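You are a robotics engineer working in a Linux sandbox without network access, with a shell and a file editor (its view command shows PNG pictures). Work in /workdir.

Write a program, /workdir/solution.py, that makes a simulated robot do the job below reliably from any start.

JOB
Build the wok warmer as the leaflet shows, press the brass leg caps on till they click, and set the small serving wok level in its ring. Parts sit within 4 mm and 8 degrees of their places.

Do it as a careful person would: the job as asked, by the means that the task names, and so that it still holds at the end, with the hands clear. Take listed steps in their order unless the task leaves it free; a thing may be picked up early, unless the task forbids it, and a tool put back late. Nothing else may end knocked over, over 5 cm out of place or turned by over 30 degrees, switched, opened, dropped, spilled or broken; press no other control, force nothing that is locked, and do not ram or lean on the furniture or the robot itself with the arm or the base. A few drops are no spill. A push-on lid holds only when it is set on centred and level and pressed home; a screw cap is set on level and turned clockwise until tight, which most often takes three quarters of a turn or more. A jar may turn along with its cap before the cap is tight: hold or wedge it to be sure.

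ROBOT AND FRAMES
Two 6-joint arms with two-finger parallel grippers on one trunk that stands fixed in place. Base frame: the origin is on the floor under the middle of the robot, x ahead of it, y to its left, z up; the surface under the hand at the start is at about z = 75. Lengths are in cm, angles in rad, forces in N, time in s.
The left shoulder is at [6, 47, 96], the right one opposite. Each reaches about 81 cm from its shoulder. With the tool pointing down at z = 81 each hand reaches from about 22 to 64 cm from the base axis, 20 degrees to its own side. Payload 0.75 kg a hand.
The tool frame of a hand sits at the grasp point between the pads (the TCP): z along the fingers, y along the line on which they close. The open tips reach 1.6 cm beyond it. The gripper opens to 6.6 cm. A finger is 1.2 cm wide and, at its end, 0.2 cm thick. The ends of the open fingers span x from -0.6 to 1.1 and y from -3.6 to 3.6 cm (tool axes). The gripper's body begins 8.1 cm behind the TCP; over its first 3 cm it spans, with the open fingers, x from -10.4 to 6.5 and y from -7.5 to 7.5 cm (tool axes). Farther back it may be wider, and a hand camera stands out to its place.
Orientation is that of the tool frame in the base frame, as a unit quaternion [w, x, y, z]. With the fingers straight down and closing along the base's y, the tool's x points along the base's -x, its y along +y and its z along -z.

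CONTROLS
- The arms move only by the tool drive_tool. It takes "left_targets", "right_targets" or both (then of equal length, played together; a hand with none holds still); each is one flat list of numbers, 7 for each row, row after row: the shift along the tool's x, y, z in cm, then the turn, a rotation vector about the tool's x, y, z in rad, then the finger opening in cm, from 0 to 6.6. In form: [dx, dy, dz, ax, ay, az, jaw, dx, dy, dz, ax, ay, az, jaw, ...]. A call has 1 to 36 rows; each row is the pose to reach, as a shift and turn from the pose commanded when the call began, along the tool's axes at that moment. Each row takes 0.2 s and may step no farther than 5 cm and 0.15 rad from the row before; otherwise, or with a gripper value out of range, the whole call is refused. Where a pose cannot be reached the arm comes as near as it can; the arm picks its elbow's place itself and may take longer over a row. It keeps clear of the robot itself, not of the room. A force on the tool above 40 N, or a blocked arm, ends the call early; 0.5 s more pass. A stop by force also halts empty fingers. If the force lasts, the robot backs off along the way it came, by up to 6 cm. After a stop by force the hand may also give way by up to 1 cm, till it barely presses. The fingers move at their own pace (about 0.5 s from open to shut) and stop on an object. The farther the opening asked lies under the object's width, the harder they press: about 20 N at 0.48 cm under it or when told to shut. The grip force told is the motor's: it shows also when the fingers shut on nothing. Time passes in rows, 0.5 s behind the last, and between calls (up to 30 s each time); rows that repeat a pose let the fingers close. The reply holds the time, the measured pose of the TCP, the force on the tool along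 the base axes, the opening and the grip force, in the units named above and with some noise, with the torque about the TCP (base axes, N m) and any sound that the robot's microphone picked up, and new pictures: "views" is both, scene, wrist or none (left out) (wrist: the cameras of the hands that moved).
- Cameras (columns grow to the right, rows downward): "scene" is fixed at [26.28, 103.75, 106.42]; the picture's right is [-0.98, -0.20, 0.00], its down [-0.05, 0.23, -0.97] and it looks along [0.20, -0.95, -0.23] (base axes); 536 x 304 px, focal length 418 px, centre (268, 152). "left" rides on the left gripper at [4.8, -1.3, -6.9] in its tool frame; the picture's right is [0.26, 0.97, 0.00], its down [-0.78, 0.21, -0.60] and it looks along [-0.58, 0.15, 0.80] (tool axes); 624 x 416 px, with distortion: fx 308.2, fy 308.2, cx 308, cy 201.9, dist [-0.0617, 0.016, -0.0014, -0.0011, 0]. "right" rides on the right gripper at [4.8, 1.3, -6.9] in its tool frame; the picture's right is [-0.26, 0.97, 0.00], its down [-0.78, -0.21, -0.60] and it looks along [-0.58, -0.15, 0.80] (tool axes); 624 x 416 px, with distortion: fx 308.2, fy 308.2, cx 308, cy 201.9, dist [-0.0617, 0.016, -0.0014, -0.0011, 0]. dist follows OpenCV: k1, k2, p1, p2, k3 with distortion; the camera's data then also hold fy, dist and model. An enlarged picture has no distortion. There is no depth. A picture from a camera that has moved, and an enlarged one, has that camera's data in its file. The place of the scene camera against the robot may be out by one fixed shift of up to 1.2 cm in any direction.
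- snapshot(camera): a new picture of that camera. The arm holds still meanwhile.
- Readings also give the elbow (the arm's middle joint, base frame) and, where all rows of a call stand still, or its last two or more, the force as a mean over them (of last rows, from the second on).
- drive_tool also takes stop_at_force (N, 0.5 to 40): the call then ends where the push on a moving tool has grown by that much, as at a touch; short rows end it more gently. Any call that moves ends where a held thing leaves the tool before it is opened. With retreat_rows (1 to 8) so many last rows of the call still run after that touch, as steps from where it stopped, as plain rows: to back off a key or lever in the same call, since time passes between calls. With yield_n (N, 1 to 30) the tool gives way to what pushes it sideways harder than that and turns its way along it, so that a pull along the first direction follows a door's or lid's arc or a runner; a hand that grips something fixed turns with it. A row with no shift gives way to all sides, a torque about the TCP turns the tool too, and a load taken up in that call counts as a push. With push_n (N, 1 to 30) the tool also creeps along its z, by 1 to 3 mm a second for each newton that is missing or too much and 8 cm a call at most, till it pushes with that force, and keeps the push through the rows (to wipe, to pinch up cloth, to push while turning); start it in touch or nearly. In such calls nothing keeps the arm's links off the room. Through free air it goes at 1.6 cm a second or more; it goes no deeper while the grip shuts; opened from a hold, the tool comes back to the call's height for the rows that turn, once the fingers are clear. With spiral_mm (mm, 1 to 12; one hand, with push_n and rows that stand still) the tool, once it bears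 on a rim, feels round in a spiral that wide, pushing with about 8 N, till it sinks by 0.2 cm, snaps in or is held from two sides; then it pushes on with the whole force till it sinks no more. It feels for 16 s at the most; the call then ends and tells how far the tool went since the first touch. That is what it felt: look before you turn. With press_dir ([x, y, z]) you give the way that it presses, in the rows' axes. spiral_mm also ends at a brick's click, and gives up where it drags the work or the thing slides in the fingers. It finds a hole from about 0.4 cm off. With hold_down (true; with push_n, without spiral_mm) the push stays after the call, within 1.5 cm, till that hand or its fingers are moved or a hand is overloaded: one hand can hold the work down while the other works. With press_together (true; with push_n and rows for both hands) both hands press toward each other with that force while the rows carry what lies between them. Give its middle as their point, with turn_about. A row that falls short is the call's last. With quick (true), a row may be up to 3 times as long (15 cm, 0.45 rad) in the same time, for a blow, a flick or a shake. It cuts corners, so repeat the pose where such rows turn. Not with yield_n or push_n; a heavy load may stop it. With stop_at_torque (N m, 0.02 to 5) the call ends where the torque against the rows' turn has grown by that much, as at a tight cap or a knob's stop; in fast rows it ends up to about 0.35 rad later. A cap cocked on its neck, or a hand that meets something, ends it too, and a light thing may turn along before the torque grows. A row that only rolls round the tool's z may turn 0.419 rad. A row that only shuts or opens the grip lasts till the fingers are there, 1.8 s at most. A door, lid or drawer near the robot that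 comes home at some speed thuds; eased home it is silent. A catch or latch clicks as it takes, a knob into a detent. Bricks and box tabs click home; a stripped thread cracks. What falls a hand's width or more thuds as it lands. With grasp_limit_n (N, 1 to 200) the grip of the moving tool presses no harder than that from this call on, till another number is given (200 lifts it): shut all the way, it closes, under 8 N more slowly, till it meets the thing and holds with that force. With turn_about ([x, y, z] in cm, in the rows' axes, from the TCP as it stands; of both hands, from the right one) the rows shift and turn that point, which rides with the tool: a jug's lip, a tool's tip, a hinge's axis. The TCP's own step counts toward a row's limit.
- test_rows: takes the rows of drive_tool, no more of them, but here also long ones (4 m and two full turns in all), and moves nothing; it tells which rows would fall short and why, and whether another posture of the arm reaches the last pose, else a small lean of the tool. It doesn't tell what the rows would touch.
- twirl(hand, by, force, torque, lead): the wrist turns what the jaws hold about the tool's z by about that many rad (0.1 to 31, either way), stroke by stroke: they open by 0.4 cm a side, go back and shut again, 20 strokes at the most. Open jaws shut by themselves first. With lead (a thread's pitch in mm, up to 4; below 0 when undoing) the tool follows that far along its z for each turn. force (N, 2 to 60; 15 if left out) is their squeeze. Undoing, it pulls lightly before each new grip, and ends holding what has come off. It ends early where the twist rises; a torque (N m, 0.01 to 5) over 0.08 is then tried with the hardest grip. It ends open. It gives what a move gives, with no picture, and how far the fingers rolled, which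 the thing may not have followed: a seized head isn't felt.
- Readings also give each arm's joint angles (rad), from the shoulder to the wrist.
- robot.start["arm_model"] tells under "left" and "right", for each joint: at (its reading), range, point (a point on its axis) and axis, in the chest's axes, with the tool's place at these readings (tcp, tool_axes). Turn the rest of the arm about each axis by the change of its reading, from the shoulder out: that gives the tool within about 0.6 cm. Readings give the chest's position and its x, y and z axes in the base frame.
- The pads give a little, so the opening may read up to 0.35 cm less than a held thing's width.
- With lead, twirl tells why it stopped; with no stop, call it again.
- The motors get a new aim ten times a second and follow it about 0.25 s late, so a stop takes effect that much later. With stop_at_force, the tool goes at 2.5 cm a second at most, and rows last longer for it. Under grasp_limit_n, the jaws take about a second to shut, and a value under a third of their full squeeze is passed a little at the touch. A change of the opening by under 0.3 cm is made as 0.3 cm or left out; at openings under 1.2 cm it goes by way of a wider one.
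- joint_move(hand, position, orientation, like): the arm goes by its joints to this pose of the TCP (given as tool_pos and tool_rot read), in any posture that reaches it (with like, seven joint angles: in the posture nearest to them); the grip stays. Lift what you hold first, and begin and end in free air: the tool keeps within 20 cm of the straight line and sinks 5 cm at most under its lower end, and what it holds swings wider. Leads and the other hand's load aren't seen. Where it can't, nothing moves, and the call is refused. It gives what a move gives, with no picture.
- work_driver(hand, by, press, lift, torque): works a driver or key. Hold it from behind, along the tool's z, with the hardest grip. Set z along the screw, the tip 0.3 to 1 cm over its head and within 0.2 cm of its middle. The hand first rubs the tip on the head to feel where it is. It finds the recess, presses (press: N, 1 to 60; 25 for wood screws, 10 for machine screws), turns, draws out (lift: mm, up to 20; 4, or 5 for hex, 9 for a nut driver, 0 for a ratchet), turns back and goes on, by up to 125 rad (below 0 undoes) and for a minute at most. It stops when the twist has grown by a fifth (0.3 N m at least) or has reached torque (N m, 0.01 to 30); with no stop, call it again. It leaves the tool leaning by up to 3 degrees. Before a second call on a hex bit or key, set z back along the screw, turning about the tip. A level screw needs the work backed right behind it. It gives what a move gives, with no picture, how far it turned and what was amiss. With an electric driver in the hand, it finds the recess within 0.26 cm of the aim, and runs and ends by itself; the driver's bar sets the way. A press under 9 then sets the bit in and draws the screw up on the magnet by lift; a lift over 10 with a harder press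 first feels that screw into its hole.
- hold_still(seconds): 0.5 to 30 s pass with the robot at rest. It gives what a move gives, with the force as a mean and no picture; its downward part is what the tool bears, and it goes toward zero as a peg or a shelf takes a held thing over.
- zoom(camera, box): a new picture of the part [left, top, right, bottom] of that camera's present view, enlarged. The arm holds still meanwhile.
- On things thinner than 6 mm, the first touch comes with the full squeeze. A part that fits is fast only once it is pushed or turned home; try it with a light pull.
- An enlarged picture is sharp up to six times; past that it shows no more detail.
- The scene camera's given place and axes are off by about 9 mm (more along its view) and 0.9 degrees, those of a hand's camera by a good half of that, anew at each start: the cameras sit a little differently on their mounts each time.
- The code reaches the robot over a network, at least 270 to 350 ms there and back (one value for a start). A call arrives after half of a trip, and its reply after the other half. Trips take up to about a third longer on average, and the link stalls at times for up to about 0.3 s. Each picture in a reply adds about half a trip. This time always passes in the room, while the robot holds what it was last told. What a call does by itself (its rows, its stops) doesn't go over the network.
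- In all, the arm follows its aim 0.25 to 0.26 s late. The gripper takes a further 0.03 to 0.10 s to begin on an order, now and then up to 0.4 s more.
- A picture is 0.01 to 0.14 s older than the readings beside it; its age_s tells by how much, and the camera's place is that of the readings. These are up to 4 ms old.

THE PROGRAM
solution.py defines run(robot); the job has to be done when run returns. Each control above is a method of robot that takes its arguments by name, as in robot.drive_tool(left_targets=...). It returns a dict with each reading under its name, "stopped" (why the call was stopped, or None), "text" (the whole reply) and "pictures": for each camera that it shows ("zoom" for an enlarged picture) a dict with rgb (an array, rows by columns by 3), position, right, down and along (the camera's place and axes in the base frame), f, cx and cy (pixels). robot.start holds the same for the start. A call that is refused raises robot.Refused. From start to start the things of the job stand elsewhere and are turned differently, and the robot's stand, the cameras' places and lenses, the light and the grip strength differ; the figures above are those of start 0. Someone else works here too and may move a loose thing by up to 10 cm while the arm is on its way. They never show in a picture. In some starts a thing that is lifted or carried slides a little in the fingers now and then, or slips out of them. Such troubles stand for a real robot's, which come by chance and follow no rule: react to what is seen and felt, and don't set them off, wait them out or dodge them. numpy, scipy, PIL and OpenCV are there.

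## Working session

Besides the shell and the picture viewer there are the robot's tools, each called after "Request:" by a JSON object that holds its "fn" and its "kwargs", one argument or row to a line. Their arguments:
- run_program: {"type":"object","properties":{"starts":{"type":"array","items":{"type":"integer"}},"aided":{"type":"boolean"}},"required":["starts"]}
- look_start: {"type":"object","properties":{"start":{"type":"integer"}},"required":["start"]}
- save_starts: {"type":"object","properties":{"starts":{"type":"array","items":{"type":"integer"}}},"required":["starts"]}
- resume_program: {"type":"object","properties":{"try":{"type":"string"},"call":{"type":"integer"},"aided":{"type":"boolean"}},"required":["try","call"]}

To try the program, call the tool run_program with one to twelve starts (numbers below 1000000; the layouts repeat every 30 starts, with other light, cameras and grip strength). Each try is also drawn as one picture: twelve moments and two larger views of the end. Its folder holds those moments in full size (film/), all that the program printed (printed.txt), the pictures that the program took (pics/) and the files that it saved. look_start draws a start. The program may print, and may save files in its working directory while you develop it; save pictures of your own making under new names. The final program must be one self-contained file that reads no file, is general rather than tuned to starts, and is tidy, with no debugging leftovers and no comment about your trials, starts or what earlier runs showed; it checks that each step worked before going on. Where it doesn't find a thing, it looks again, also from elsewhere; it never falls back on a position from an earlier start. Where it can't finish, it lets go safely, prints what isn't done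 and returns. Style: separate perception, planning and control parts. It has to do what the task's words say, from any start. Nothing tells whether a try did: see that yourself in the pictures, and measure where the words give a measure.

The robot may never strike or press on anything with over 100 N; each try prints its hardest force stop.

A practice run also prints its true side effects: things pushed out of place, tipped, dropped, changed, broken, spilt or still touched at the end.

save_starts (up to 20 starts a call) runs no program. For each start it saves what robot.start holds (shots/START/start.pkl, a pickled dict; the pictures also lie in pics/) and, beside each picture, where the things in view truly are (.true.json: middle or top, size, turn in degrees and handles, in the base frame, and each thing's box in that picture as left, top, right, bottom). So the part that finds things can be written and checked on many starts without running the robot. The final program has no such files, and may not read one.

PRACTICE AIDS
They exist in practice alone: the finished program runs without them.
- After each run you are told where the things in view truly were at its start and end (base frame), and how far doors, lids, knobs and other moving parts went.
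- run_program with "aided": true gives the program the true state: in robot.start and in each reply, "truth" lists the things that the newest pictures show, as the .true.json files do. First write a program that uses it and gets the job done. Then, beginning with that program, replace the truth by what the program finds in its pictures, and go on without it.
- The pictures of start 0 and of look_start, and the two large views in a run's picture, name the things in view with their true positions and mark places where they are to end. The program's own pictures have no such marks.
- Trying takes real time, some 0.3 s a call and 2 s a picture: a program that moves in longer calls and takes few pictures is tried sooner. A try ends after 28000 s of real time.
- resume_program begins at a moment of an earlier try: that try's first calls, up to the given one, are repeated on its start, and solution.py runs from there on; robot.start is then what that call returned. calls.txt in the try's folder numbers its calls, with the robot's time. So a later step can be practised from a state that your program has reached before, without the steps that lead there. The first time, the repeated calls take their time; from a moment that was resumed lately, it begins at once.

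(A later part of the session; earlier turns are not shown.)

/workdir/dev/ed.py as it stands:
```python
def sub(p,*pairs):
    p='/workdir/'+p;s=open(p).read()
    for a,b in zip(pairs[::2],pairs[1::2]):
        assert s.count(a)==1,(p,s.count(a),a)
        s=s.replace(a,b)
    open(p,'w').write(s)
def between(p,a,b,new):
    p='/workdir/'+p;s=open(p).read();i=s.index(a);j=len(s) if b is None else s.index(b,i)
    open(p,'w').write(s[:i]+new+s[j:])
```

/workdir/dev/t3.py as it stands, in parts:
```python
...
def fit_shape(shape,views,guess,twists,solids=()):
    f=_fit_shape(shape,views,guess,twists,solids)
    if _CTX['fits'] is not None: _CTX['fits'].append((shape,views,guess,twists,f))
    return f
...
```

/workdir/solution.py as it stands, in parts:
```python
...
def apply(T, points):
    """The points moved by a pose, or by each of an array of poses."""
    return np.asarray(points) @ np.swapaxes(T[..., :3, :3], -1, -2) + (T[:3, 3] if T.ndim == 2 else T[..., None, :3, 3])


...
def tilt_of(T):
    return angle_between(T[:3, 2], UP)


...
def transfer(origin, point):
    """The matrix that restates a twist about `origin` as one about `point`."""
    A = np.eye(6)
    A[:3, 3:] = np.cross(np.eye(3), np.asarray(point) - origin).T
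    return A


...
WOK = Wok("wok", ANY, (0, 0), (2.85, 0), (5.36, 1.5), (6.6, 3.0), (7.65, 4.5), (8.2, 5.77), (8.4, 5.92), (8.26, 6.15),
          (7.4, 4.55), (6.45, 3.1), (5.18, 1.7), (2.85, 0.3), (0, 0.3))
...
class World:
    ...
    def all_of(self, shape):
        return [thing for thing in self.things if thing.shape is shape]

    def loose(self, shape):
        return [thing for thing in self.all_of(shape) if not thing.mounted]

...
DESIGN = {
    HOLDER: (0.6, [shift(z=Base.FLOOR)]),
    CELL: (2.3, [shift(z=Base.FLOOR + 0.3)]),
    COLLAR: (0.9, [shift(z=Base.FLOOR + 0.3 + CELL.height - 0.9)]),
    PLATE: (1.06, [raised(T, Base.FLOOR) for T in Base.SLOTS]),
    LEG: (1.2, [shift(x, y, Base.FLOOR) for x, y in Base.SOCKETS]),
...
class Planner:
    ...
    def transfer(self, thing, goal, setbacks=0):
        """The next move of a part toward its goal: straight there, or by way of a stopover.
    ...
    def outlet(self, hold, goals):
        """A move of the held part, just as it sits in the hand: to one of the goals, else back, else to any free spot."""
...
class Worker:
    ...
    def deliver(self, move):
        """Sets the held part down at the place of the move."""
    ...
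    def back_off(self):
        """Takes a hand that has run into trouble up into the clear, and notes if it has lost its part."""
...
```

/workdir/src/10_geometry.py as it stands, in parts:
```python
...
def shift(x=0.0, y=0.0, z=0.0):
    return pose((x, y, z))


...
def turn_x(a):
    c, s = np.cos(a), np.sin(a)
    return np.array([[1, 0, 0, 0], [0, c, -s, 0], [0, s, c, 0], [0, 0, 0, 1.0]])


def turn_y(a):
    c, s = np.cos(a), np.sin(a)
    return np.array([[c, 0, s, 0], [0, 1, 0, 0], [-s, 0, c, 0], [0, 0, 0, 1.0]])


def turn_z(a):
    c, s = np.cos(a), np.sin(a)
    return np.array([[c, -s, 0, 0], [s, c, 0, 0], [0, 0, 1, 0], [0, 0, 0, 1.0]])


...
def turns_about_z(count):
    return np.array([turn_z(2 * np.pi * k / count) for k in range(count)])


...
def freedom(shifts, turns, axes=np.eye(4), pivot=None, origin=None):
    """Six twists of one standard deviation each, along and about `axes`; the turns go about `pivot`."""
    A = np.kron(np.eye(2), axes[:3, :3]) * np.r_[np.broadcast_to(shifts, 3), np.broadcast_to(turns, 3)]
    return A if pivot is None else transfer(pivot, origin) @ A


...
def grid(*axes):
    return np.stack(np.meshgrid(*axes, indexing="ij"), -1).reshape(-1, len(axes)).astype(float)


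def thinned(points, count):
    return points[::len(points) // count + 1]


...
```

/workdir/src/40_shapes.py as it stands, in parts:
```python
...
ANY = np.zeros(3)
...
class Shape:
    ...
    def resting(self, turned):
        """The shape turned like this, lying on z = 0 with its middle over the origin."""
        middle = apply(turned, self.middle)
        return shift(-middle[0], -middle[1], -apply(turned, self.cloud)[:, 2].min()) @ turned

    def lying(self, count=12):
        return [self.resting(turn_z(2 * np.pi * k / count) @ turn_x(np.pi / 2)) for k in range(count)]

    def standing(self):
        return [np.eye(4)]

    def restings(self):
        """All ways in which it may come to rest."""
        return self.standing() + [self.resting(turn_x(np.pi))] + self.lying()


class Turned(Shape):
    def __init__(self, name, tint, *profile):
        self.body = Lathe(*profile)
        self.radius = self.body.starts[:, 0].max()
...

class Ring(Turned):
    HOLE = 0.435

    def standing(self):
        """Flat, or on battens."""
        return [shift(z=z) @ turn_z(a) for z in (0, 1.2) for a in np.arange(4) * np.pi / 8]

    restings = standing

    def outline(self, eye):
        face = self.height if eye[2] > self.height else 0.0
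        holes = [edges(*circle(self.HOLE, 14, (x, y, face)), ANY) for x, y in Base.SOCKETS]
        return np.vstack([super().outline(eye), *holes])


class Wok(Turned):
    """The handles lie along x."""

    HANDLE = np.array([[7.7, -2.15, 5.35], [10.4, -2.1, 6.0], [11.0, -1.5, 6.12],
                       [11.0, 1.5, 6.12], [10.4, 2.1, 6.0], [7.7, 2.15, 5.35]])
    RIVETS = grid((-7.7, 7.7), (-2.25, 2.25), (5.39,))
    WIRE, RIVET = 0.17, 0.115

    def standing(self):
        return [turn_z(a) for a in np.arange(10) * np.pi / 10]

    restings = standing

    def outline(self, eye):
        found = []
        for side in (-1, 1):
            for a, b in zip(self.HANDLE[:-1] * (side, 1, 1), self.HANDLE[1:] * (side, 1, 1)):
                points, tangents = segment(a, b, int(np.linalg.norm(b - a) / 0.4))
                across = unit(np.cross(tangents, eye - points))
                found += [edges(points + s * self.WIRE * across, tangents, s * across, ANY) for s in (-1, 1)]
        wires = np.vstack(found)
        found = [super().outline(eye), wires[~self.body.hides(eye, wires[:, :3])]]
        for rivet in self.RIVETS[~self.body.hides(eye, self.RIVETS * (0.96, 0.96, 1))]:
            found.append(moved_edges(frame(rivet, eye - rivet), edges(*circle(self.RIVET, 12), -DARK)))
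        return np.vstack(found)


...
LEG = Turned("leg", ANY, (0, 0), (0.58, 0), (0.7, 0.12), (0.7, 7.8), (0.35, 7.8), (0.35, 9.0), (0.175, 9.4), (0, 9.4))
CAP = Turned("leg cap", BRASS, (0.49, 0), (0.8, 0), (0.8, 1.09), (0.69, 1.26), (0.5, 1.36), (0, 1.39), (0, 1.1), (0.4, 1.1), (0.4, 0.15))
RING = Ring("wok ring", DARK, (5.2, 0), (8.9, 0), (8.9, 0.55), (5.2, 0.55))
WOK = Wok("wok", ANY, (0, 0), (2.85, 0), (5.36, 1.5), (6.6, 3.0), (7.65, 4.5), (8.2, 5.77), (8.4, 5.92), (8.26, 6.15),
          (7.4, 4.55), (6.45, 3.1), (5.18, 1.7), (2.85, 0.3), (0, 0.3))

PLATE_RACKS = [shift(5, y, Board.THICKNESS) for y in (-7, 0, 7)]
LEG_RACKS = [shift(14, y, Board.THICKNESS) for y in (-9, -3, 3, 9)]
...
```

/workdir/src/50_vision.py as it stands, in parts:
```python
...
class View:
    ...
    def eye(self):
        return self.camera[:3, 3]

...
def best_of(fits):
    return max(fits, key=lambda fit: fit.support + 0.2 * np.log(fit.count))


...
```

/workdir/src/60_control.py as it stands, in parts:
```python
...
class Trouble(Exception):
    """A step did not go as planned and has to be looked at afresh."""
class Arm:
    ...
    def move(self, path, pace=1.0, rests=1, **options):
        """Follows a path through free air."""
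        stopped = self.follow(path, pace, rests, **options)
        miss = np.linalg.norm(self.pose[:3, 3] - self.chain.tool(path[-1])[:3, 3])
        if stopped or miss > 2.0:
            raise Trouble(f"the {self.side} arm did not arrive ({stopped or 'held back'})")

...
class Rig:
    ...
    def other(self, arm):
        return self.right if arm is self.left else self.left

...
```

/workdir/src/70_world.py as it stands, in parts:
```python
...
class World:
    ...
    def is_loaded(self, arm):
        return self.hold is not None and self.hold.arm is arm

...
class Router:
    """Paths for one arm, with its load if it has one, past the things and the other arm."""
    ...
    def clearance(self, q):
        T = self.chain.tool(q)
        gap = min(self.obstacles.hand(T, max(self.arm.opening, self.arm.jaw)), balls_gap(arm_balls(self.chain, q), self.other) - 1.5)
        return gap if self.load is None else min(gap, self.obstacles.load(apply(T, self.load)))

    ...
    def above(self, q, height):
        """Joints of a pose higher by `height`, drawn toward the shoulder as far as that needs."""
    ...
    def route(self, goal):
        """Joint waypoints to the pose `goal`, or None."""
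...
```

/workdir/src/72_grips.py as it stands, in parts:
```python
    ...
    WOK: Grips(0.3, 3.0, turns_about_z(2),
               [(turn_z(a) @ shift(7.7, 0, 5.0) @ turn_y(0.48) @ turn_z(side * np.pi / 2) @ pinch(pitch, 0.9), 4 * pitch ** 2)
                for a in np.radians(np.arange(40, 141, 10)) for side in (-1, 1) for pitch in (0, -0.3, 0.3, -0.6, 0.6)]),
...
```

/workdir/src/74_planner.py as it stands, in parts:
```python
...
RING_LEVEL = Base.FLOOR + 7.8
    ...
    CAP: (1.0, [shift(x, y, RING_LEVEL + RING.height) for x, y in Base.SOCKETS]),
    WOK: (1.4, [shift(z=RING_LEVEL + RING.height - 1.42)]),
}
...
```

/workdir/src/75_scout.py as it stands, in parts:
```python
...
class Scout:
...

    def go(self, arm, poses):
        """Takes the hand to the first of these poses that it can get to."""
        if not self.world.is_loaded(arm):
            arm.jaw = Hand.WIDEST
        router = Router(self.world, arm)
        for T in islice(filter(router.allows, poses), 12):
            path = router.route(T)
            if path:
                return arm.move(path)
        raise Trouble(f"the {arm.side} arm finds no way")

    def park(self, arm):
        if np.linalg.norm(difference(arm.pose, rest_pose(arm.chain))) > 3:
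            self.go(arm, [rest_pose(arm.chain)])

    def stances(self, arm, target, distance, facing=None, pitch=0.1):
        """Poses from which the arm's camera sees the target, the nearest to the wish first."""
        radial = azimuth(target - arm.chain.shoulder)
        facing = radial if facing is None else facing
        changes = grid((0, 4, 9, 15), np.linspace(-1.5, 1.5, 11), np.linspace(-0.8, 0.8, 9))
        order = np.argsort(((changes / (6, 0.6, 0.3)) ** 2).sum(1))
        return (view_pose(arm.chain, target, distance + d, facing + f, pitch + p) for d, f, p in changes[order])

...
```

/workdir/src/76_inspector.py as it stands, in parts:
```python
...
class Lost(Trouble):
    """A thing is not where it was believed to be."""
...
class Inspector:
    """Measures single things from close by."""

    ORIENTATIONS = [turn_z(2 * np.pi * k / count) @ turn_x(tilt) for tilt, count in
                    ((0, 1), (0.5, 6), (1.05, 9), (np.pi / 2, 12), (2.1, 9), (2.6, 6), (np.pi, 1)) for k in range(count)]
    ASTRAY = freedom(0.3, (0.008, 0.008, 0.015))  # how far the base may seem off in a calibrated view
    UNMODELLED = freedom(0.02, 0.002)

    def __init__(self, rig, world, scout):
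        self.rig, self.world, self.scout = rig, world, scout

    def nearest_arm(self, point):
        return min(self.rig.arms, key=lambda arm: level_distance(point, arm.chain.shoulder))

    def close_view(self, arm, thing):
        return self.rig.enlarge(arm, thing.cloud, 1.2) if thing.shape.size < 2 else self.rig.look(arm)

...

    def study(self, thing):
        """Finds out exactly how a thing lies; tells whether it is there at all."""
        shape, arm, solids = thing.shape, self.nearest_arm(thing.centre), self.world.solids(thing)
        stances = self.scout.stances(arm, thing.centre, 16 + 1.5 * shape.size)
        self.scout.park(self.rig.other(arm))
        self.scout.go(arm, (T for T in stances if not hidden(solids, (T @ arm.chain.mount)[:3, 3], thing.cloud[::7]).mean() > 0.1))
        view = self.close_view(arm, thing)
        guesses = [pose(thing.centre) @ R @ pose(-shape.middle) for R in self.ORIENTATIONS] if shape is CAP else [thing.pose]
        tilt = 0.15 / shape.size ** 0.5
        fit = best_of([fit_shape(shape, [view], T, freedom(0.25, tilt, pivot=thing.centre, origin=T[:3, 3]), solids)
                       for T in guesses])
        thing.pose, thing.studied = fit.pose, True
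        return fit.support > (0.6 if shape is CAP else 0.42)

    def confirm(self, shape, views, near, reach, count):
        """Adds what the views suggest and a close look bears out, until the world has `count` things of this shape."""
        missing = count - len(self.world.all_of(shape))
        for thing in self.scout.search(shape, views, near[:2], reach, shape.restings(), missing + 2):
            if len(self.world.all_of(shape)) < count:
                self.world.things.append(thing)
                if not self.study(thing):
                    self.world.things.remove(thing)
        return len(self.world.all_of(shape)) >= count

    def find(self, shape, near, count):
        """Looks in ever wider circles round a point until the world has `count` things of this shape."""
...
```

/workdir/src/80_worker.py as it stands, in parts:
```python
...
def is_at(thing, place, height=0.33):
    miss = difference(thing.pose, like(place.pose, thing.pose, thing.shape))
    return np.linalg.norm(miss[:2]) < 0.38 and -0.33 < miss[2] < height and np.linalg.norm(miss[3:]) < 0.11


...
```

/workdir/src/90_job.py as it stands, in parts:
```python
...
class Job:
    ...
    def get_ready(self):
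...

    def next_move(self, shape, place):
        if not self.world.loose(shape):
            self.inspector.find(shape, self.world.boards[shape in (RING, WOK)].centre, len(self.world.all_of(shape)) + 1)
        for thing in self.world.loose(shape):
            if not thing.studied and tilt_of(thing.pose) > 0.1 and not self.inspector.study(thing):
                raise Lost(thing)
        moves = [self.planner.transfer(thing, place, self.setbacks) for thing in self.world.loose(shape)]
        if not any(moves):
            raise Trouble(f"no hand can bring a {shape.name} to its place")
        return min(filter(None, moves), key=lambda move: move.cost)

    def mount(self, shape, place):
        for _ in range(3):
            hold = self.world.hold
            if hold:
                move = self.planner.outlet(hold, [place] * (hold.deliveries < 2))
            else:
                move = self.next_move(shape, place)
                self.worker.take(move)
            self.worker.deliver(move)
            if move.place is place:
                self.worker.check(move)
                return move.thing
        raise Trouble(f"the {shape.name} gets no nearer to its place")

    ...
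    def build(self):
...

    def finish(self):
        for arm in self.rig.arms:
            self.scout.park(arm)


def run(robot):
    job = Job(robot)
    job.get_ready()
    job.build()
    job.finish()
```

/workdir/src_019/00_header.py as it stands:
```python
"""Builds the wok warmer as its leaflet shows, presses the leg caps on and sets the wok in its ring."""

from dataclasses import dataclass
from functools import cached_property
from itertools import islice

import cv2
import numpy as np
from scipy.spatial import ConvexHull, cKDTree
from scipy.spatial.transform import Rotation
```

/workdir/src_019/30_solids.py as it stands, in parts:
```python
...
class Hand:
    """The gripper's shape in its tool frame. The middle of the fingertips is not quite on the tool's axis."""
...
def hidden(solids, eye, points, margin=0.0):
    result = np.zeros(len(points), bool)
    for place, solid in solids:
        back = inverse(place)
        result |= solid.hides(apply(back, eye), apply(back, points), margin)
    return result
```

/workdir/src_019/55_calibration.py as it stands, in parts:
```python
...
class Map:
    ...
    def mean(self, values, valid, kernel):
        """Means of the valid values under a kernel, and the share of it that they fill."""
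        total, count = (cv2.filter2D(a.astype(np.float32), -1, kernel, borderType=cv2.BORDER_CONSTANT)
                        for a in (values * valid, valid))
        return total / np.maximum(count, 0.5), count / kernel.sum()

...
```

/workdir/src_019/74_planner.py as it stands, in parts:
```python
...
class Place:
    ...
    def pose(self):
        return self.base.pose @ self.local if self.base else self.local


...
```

```bash
cd /workdir/dev; cat > _e.py <<'E'
from ed import *
between('src/40_shapes.py','    HANDLE = np.array([[7.7','    def standing(self):\n        return [turn_z(a) for a in np.arange(10)','''    HANDLE = np.array([[7.75, -2.3, 4.77], [10.2, -2.1, 5.85], [11.0, -1.4, 5.87],
                       [11.0, 1.4, 5.87], [10.2, 2.1, 5.85], [7.75, 2.3, 4.77]])
    RIVETS = grid((-7.72, 7.72), (-2.33, 2.33), (4.96,))
    WIRE, RIVET = 0.18, 0.115

''')
between('src/40_shapes.py','WOK = Wok(','PLATE_RACKS =','''WOK = Wok("wok", ANY, (0, 0), (3.3, 0), (5.08, 0.8), (6.25, 1.8), (7.2, 3.0), (7.9, 4.2), (8.32, 5.39),
          (7.65, 4.3), (6.95, 3.15), (6.0, 2.0), (4.88, 1.03), (3.2, 0.28), (0, 0.28))

''')
sub('src/40_shapes.py','''        return self.standing() + [self.resting(turn_x(np.pi))] + self.lying()
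''','''        return self.standing() + [self.resting(turn_x(np.pi))] + self.lying()

    def lookalikes(self):
        """Turns about its middle that are hard to tell apart from afar."""
        return [np.eye(4)]
''','''class Ring(Turned):''','''class Cap(Turned):
    def lookalikes(self):
        tilts = ((0, 1), (0.5, 6), (1.05, 9), (np.pi / 2, 12), (2.1, 9), (2.6, 6), (np.pi, 1))
        return [turned @ turn_x(tilt) for tilt, count in tilts for turned in turns_about_z(count)]


class Ring(Turned):''','''    restings = standing

    def outline(self, eye):
        face =''','''    restings = standing

    def lookalikes(self):
        return turns_about_z(32)[:8]

    def outline(self, eye):
        face =''','''    restings = standing

    def outline(self, eye):
        found = []''','''    restings = lookalikes = standing

    def outline(self, eye):
        found = []''','CAP = Turned(','CAP = Cap(')
sub('src/74_planner.py','WOK: (1.4, [shift(z=RING_LEVEL + RING.height - 1.42)])','WOK: (1.0, [shift(z=RING_LEVEL + RING.height - 0.92)])')
sub('src/72_grips.py','shift(7.7, 0, 5.0) @ turn_y(0.48)','shift(7.75, 0, 4.27) @ turn_y(0.46)')
sub('src/76_inspector.py','''    ORIENTATIONS = [turn_z(2 * np.pi * k / count) @ turn_x(tilt) for tilt, count in
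                    ((0, 1), (0.5, 6), (1.05, 9), (np.pi / 2, 12), (2.1, 9), (2.6, 6), (np.pi, 1)) for k in range(count)]
''','')
between('src/76_inspector.py','    def study(self, thing):','    def confirm(','''    def study(self, thing):
        """Finds out exactly how a thing lies; tells whether it is there at all."""
        shape, arm, solids = thing.shape, self.nearest_arm(thing.centre), self.world.solids(thing)
        points = thinned(thing.cloud, 40)
        self.scout.park(self.rig.other(arm))
        self.scout.go(arm, (T for most in (0.1, 0.35, 1.0) for T in self.scout.stances(arm, thing.centre, 16 + 1.5 * shape.size)
                            if hidden(solids, (T @ arm.chain.mount)[:3, 3], points).mean() <= most))
        view = self.close_view(arm, thing)
        guesses = [thing.pose @ pose(shape.middle) @ turned @ pose(-shape.middle) for turned in shape.lookalikes()]
        tilt = 0.15 / shape.size ** 0.5
        fit = best_of([fit_shape(shape, [view], T, freedom(0.25, (tilt, tilt, 0.1), pivot=thing.centre, origin=T[:3, 3]), solids)
                       for T in guesses])
        thing.pose, thing.studied = fit.pose, True
        return fit.support > (0.6 if shape is CAP else 0.42)

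''')
between('src/75_scout.py','    def go(self, arm, poses):','    def park(','''    def go(self, arm, poses):
        """Takes the hand to the first of these poses that it can get to; if it is hemmed in, it rises first."""
        if not self.world.is_loaded(arm):
            arm.jaw = Hand.WIDEST
        router, tried = Router(self.world, arm), []
        for T in islice(filter(router.allows, poses), 12):
            tried.append(T)
            path = router.route(T)
            if path:
                return arm.move(path)
        if tried and router.clearance(arm.q) < Router.MARGIN:
            arm.jaw = min(arm.jaw, arm.opening)
            arm.move([router.above(arm.q, 6)], pace=0.3)
            path = next(filter(None, map(router.route, tried)), None)
            if path:
                return arm.move(path)
        raise Trouble(f"the {arm.side} arm finds no way")

''')
sub('src/80_worker.py','np.linalg.norm(miss[:2]) < 0.38','np.linalg.norm(miss[:2]) < 0.34')
E
python _e.py; cd ..; cat src/20_kinematics.py | head -120; cat dev/mk.py; cat dev/tail.py
```

```text
# ----------------------------------------------------------------------------
# Kinematics of one arm, and its calibration
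# ----------------------------------------------------------------------------

class Kinematics:
    """Nominal chain of an arm plus the errors found by calibration.

    `errors` holds six joint offsets, a twist of the camera on the hand and a
    twist of the whole arm about the middle of the work area.
    """

    UPPER, ELBOW_OFFSET, FOREARM, HAND = 30.0, 5.955, 30.0, 19.97
    WORK_CENTRE = np.array([42.0, 0.0, 78.0])
    ERROR_SPREAD = np.array([0.02, 0.015, 0.015, 0.05, 0.04, 0.04,
                             0.4, 0.4, 0.4, 0.012, 0.012, 0.012,
                             0.6, 0.6, 0.6, 0.006, 0.006, 0.006])

    def __init__(self, side, start):
        model = start["arm_model"][side]
        self.sign = 1 if side == "right" else -1
        self.shoulder = np.array(model["point"][1]) + np.round(start["chest position"])
        self.low, self.high = np.delete(np.array(model["range"]), 2, 0).T
        self.side = side
        self.given_mount = inverse(given_tool_pose(start, side)) @ given_camera_pose(start["pictures"][side])
        self.set_errors(np.zeros(18))

    def set_errors(self, errors):
        self.errors = np.array(errors, float)
        self.offsets = self.errors[:6]
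        self.mount = twisted(self.given_mount, self.errors[6:12])
        centre = pose(self.WORK_CENTRE)
        self.placing = twisted(centre, self.errors[12:]) @ inverse(centre)

    def links(self, q):
        """The nominal frames behind each of the six joints."""
        s = self.sign
        waist = pose(self.shoulder) @ turn_z(s * q[0])
        upper = waist @ turn_y(q[1])
        fore = upper @ shift(self.ELBOW_OFFSET, 0, self.UPPER) @ turn_y(q[2])
        rolled = fore @ shift(z=self.FOREARM) @ turn_z(s * q[3])
        bent = rolled @ turn_y(q[4])
        return waist, upper, fore, rolled, bent, bent @ turn_z(s * q[5])

    def forward(self, q):
        return self.links(q)[-1] @ shift(z=self.HAND)

    def jacobian(self, q, point):
        """Motion of a point of the hand and turn of the hand for each joint (6 x 6)."""
        links = self.links(q)
        axes = np.array([T[:3, 1] if k in (1, 2, 4) else self.sign * T[:3, 2] for k, T in enumerate(links)])
        origins = np.array([T[:3, 3] for T in links])
        return np.vstack([np.cross(axes, point - origins).T, axes.T])

    def backward(self, T):
        """Nominal joint angles (elbow up) for tool poses T (..., 4, 4); NaN beyond full stretch."""
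        R = T[..., :3, :3]
        wrist = T[..., :3, 3] - self.HAND * R[..., 2] - self.shoulder
        x, y, z = wrist[..., 0], wrist[..., 1], wrist[..., 2]
        upper, crank = np.hypot(self.UPPER, self.ELBOW_OFFSET), np.arctan2(self.ELBOW_OFFSET, self.UPPER)
        cosine = (x * x + y * y + z * z - upper ** 2 - self.FOREARM ** 2) / (2 * upper * self.FOREARM)
        bend = np.arccos(np.where(np.abs(cosine) < 1, cosine, np.nan))
        waist = np.arctan2(y, x)
        lean = (np.arctan2(np.hypot(x, y), z) - crank
                - np.arctan2(self.FOREARM * np.sin(bend), upper + self.FOREARM * np.cos(bend)))
        cw, sw, cf, sf = np.cos(waist), np.sin(waist), np.cos(lean + bend + crank), np.sin(lean + bend + crank)
        forearm_axes = np.stack([np.stack([cw * cf, sw * cf, -sf], -1), np.stack([-sw, cw, 0 * cw], -1),
                                 np.stack([cw * sf, sw * sf, cf], -1)], -2)
        M = forearm_axes @ R
        return np.stack([self.sign * waist, lean, bend + crank,
                         self.sign * np.arctan2(M[..., 1, 2], M[..., 0, 2]),
                         np.arccos(np.clip(M[..., 2, 2], -1, 1)),
                         self.sign * np.arctan2(M[..., 2, 1], -M[..., 2, 0])], -1)

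    def tool(self, q):
        """Where the hand truly is at these joint readings."""
        return self.placing @ self.forward(q + self.offsets)

    def camera(self, q):
        return self.tool(q) @ self.mount

    def joints(self, T):
        """The joint readings at which the hand truly is at T."""
        return self.backward(inverse(self.placing) @ T) - self.offsets

    def joints_of_reply(self, reply):
        """Joint readings, sharpened with the finer reading of the tool's pose."""
        q = np.delete(reply[self.side + "_joint angles"], 2)
        T = self.forward(q)
        weights = np.repeat([1 / 0.01, 1 / 0.0006], 3)
        A = np.vstack([self.jacobian(q, T[:3, 3]) * weights[:, None], np.eye(6) / 0.0007])
        b = np.r_[difference(given_tool_pose(reply, self.side), T) * weights, np.zeros(6)]
        return q + np.linalg.lstsq(A, b, rcond=None)[0]

    def error_jacobian(self, q, point):
        """Motion of a point that rides with the camera, and its turn, for each of the errors (6 x 18)."""
        tool_axes = np.kron(np.eye(2), self.tool(q)[:3, :3])
        return np.hstack([self.jacobian(q + self.offsets, apply(inverse(self.placing), point)),
                          transfer(self.camera(q)[:3, 3], point) @ tool_axes, transfer(self.WORK_CENTRE, point)])

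    def slack(self, T):
        """How far (rad) the poses T are from a joint's end or a singular posture; below 0 is out of reach."""
        q = self.joints(T)
        margins = np.concatenate([q - self.low, self.high - q, q[..., 2:3] - 0.3, q[..., 4:5] - 0.25,
                                  2.2 - np.abs(q[..., 3:4]), 1.45 - np.abs(q[..., :1]), 2.5 - q[..., 2:3]], -1)
        return np.nan_to_num(margins.min(-1), nan=-1.0)


def given_camera_pose(picture):
    u, _, v = np.linalg.svd(np.array([picture["right"], picture["down"], picture["along"]], float).T)
    return pose(picture["position"], u @ v)


def given_tool_pose(reply, side):
    w, x, y, z = reply[side + "_tool_rot"]
    return pose(reply[side + "_tool_pos"], Rotation.from_quat([x, y, z, w]).as_matrix())
import sys,glob
parts=[open(f).read().strip('\n') for f in sorted(glob.glob('/workdir/src/*.py'))]
if len(sys.argv)>1: parts+=[open('/workdir/dev/'+f).read() for f in ['tail.py']+sys.argv[1:2]]+sys.argv[2:]
s='\n\n\n'.join(parts).rstrip('\n')+'\n'
compile(s,'solution.py','exec'); open('/workdir/solution.py','w').write(s); print(len(s.splitlines()),'lines')
# ---- development harness ----
import pickle,time,traceback,sys,os
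np.set_printoptions(precision=2,suppress=True,linewidth=190)
cv2.setNumThreads(1)
_LOG=open('log.pkl','wb'); _TXT=open('log.txt','w'); _STATE=dict(n=0,pic=0,t=0.,truth=None)
_NAMES={id(v):k for k,v in list(globals().items()) if isinstance(v,Shape)}
_SOLIDS={id(h):('hand',i) for i,h in enumerate([Hand.FINGER,*Hand.BODY,Hand.CAMERA])}
for _k,_v in list(globals().items()):
    if isinstance(_v,Shape):
        for _i,(_p,_s) in enumerate(_v.solids): _SOLIDS[id(_s)]=(_k,_i)
def _plain(o):
    if isinstance(o,Shape): return {'@':'shape','name':_NAMES.get(id(o))}
    if isinstance(o,(Hull,Lathe)): return {'@':'solid','key':_SOLIDS.get(id(o))}
    if isinstance(o,View): return {'@':'view','meta':o.meta,'camera':o.camera.copy(),'hands':_plain(o.hands),'margin':o.margin,'play':o.play}
    if isinstance(o,Arm): return {'@':'arm','side':o.side}
    if isinstance(o,Kinematics): return {'@':'chain','side':o.side}
    if hasattr(o,'__dataclass_fields__'): return {'@':'data','cls':type(o).__name__,'fields':{k:_plain(getattr(o,k)) for k in o.__dataclass_fields__}}
    if isinstance(o,dict): return {k:_plain(v) for k,v in o.items() if k!='rgb'}
    if isinstance(o,(list,tuple)): return [_plain(v) for v in o]
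    if o is None or isinstance(o,(np.ndarray,np.generic,str,int,float,bool)): return o
    return repr(type(o))
def _log(kind,**d): pickle.dump((kind,_STATE['n'],_plain(d)),_LOG); _LOG.flush()
def _say(*a): print('[%d %.0fs]'%(_STATE['n'],_STATE['t']),*a,file=_TXT,flush=True)
_view_init=View.__init__
def _init(self,picture,*a,**k): _view_init(self,picture,*a,**k); self.meta={k:v for k,v in picture.items() if k!='rgb'}
View.__init__=_init
class _Recorder:
    def __init__(s,robot):
        s.robot,s.start,s.Refused=robot,robot.start,robot.Refused
        for c,p in s.start.get('pictures',{}).items(): p['index'],p['name']=-1,c
        _log('start',reply=s.start)
    def __getattr__(s,name):
        def call(**a):
            w0=time.time()
            try: r=getattr(s.robot,name)(**a); r['wall']=time.time()-w0
            except s.Refused as e: _log('refused',name=name,args=a,why=str(e)); _say('REFUSED',name,e); raise
            _STATE['n']+=1; _STATE['t']=r.get('t',_STATE['t'])
            for c,p in r.get('pictures',{}).items(): p['index'],p['name']=_STATE['pic'],c; _STATE['pic']+=1
            if r.get('pictures') and 'truth' in r: _STATE['truth']=r['truth']
            if r.get('stopped') or 'out of reach' in r['text']: _say('STOPPED',r.get('stopped'),r['text'][-200:].replace('\n',' '))
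            for l in r['text'].splitlines():
                if not l.startswith(('left','right','t:','chest','stop')) and name!='zoom': _say('TEXT',l)
            _log('call',name=name,args=a,reply=r); return r
        return call
def _trace(owner,name,show=None,keep=True):
    f=getattr(owner,name) if owner else globals()[name]
    def g(*a,**k):
        t=time.process_time(); r=f(*a,**k)
        if keep: _log(name,args=a[1:] if owner else a,kw=k,result=r)
        if show and (x:=str(show(r,*a,**k)))!='-': _say(name,x,'cpu %.1f'%(time.process_time()-t))
        return r
    setattr(owner,name,g) if owner else globals().__setitem__(name,g)
def _p(T): return 'xyz %s tilt %.1f yaw %.1f'%(T[:3,3],np.degrees(tilt_of(T)),np.degrees(yaw_of(T)))
```

```bash
cd /workdir/dev; cat > _e.py <<'E'
from ed import *
sub('src/76_inspector.py','''        tilt = 0.15 / shape.size ** 0.5
        fit = best_of([fit_shape(shape, [view], T, freedom(0.25, (tilt, tilt, 0.1), pivot=thing.centre, origin=T[:3, 3]), solids)
                       for T in guesses])
''','''        tilt = max(0.15 / shape.size ** 0.5, 0.08)
        fit = best_of([fit_shape(shape, [view], T, freedom(0.25, tilt, pivot=thing.centre, origin=T[:3, 3]), solids)
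                       for T in guesses])
''')
between('src/90_job.py','    def next_move(self','    def mount(','''    def candidates(self, shape, place):
        """The loose parts that may go to a place, known well enough to be taken; one that lies there already comes first."""
        world = self.world
        if not world.loose(shape):
            self.inspector.find(shape, world.boards[shape in (RING, WOK)].centre, len(world.all_of(shape)) + 1)
        for thing in world.loose(shape):
            if not thing.studied and (tilt_of(thing.pose) > 0.1 or shape is WOK) and not self.inspector.study(thing):
                raise Lost(thing)
        centre = apply(place.pose, shape.middle)
        return [thing for thing in world.loose(shape) if np.linalg.norm(thing.centre - centre) < 2.5] or world.loose(shape)

    def next_move(self, shape, place):
        moves = [self.planner.transfer(thing, place, self.setbacks) for thing in self.candidates(shape, place)]
        if not any(moves):
            raise Trouble(f"no hand can bring a {shape.name} to its place")
        return min(filter(None, moves), key=lambda move: move.cost)

''')
between('src/90_job.py','    def finish(self):',None,'''    def finish(self):
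        """Puts down what a hand still holds, and takes both hands away."""
        for _ in range(3):
            with suppress(Trouble, self.rig.robot.Refused):
                if self.world.hold:
                    self.worker.back_off()
                if self.world.hold:
                    self.worker.deliver(self.planner.outlet(self.world.hold, []))
                for arm in self.rig.arms:
                    self.scout.park(arm)
                return

    def undone(self):
        missing = {shape: len(poses) - sum(thing.mounted for thing in self.world.all_of(shape)) for shape, (_, poses) in DESIGN.items()}
        return ", ".join(f"{shape.name} ({count})" for shape, count in missing.items() if count)


def run(robot):
    job = Job(robot)
    try:
        job.get_ready()
        job.build()
    except Unfinished as reason:
        print(f"Not finished, because {reason}. Not mounted: {job.undone()}.")
    job.finish()
''')
sub('src/00_header.py','from dataclasses','from contextlib import suppress\nfrom dataclasses')
E
python _e.py; cd ..; python dev/mk.py t3.py "Job.TRIES=5"; cat dev/hdr.py; sed -i 's/^from dataclasses/from contextlib import suppress\nfrom dataclasses/' dev/hdr.py; python -m pyflakes solution.py 2>/dev/null | head; cat dev/pl2.py
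```

```text
2637 lines
import numpy as np, cv2, pickle, time
from dataclasses import dataclass
from functools import cached_property
from scipy.spatial import ConvexHull, cKDTree
from scipy.spatial.transform import Rotation
from scipy.optimize import least_squares
np.set_printoptions(precision=3,suppress=True,linewidth=170)
from itertools import islice
from pl1 import *
TRUE={0:[(26.7,-1,180)],2:[(46.4,-33,180)],6:[(26.5,-22,180)],11:[(27.9,-38.8,180)],25:[(65.9,-10,90)],26:[(50.2,-37,180),(65.9,-16.5,90)],27:[(27.4,-35,90),(65.6,-30,90)],28:[(33.5,-45,90)]}
for s in map(int,sys.argv[1].split(',')):
    rig,w=loadworld(s);pl=Planner(rig,w);t0=time.time();print(s,end=' ')
    for t in w.all_of(CAP):
        c=t.centre.copy();c[2]=w.floor(c[None])[0];R=np.eye(4)
        for x,y,a in TRUE.get(s,[]):
            if level_distance(c,(x,y))<2: R=CAP.resting(turn_z(np.random.rand()*6.3)@turn_x(np.radians(a)))
        t.pose=pose(c)@R
    for n in range(4):
        d=pl.drag()
        if not d: break
        w.place_base(pose(d.way*d.length)@w.base.pose)
    for shape in DESIGN:
        if len(sys.argv)>2 and shape not in (CAP,WOK):
            for t,pc in zip(w.all_of(shape),pl.places(shape)): t.pose,t.mounted=pc.pose,True
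            continue
        print(shape.name.split()[-1],end=':')
        for place in pl.places(shape):
            for k in range(4):
                M=[m for m in (pl.transfer(t,place) for t in w.all_of(shape) if not t.mounted) if m]
                if not M: print('FAIL',end=' ');break
                m=min(M,key=lambda m:m.cost);m.thing.pose=m.place.pose
                print('%s%.0f/%.0f(%.0f)'%(m.arm.side[0].upper(),180-np.degrees(tilt_of(m.start)),180-np.degrees(tilt_of(m.end)),m.cost),end=' ' if m.place is place else '>')
                if m.place is place: m.thing.mounted=True;break
    print('%.0fs'%(time.time()-t0),flush=True)
```

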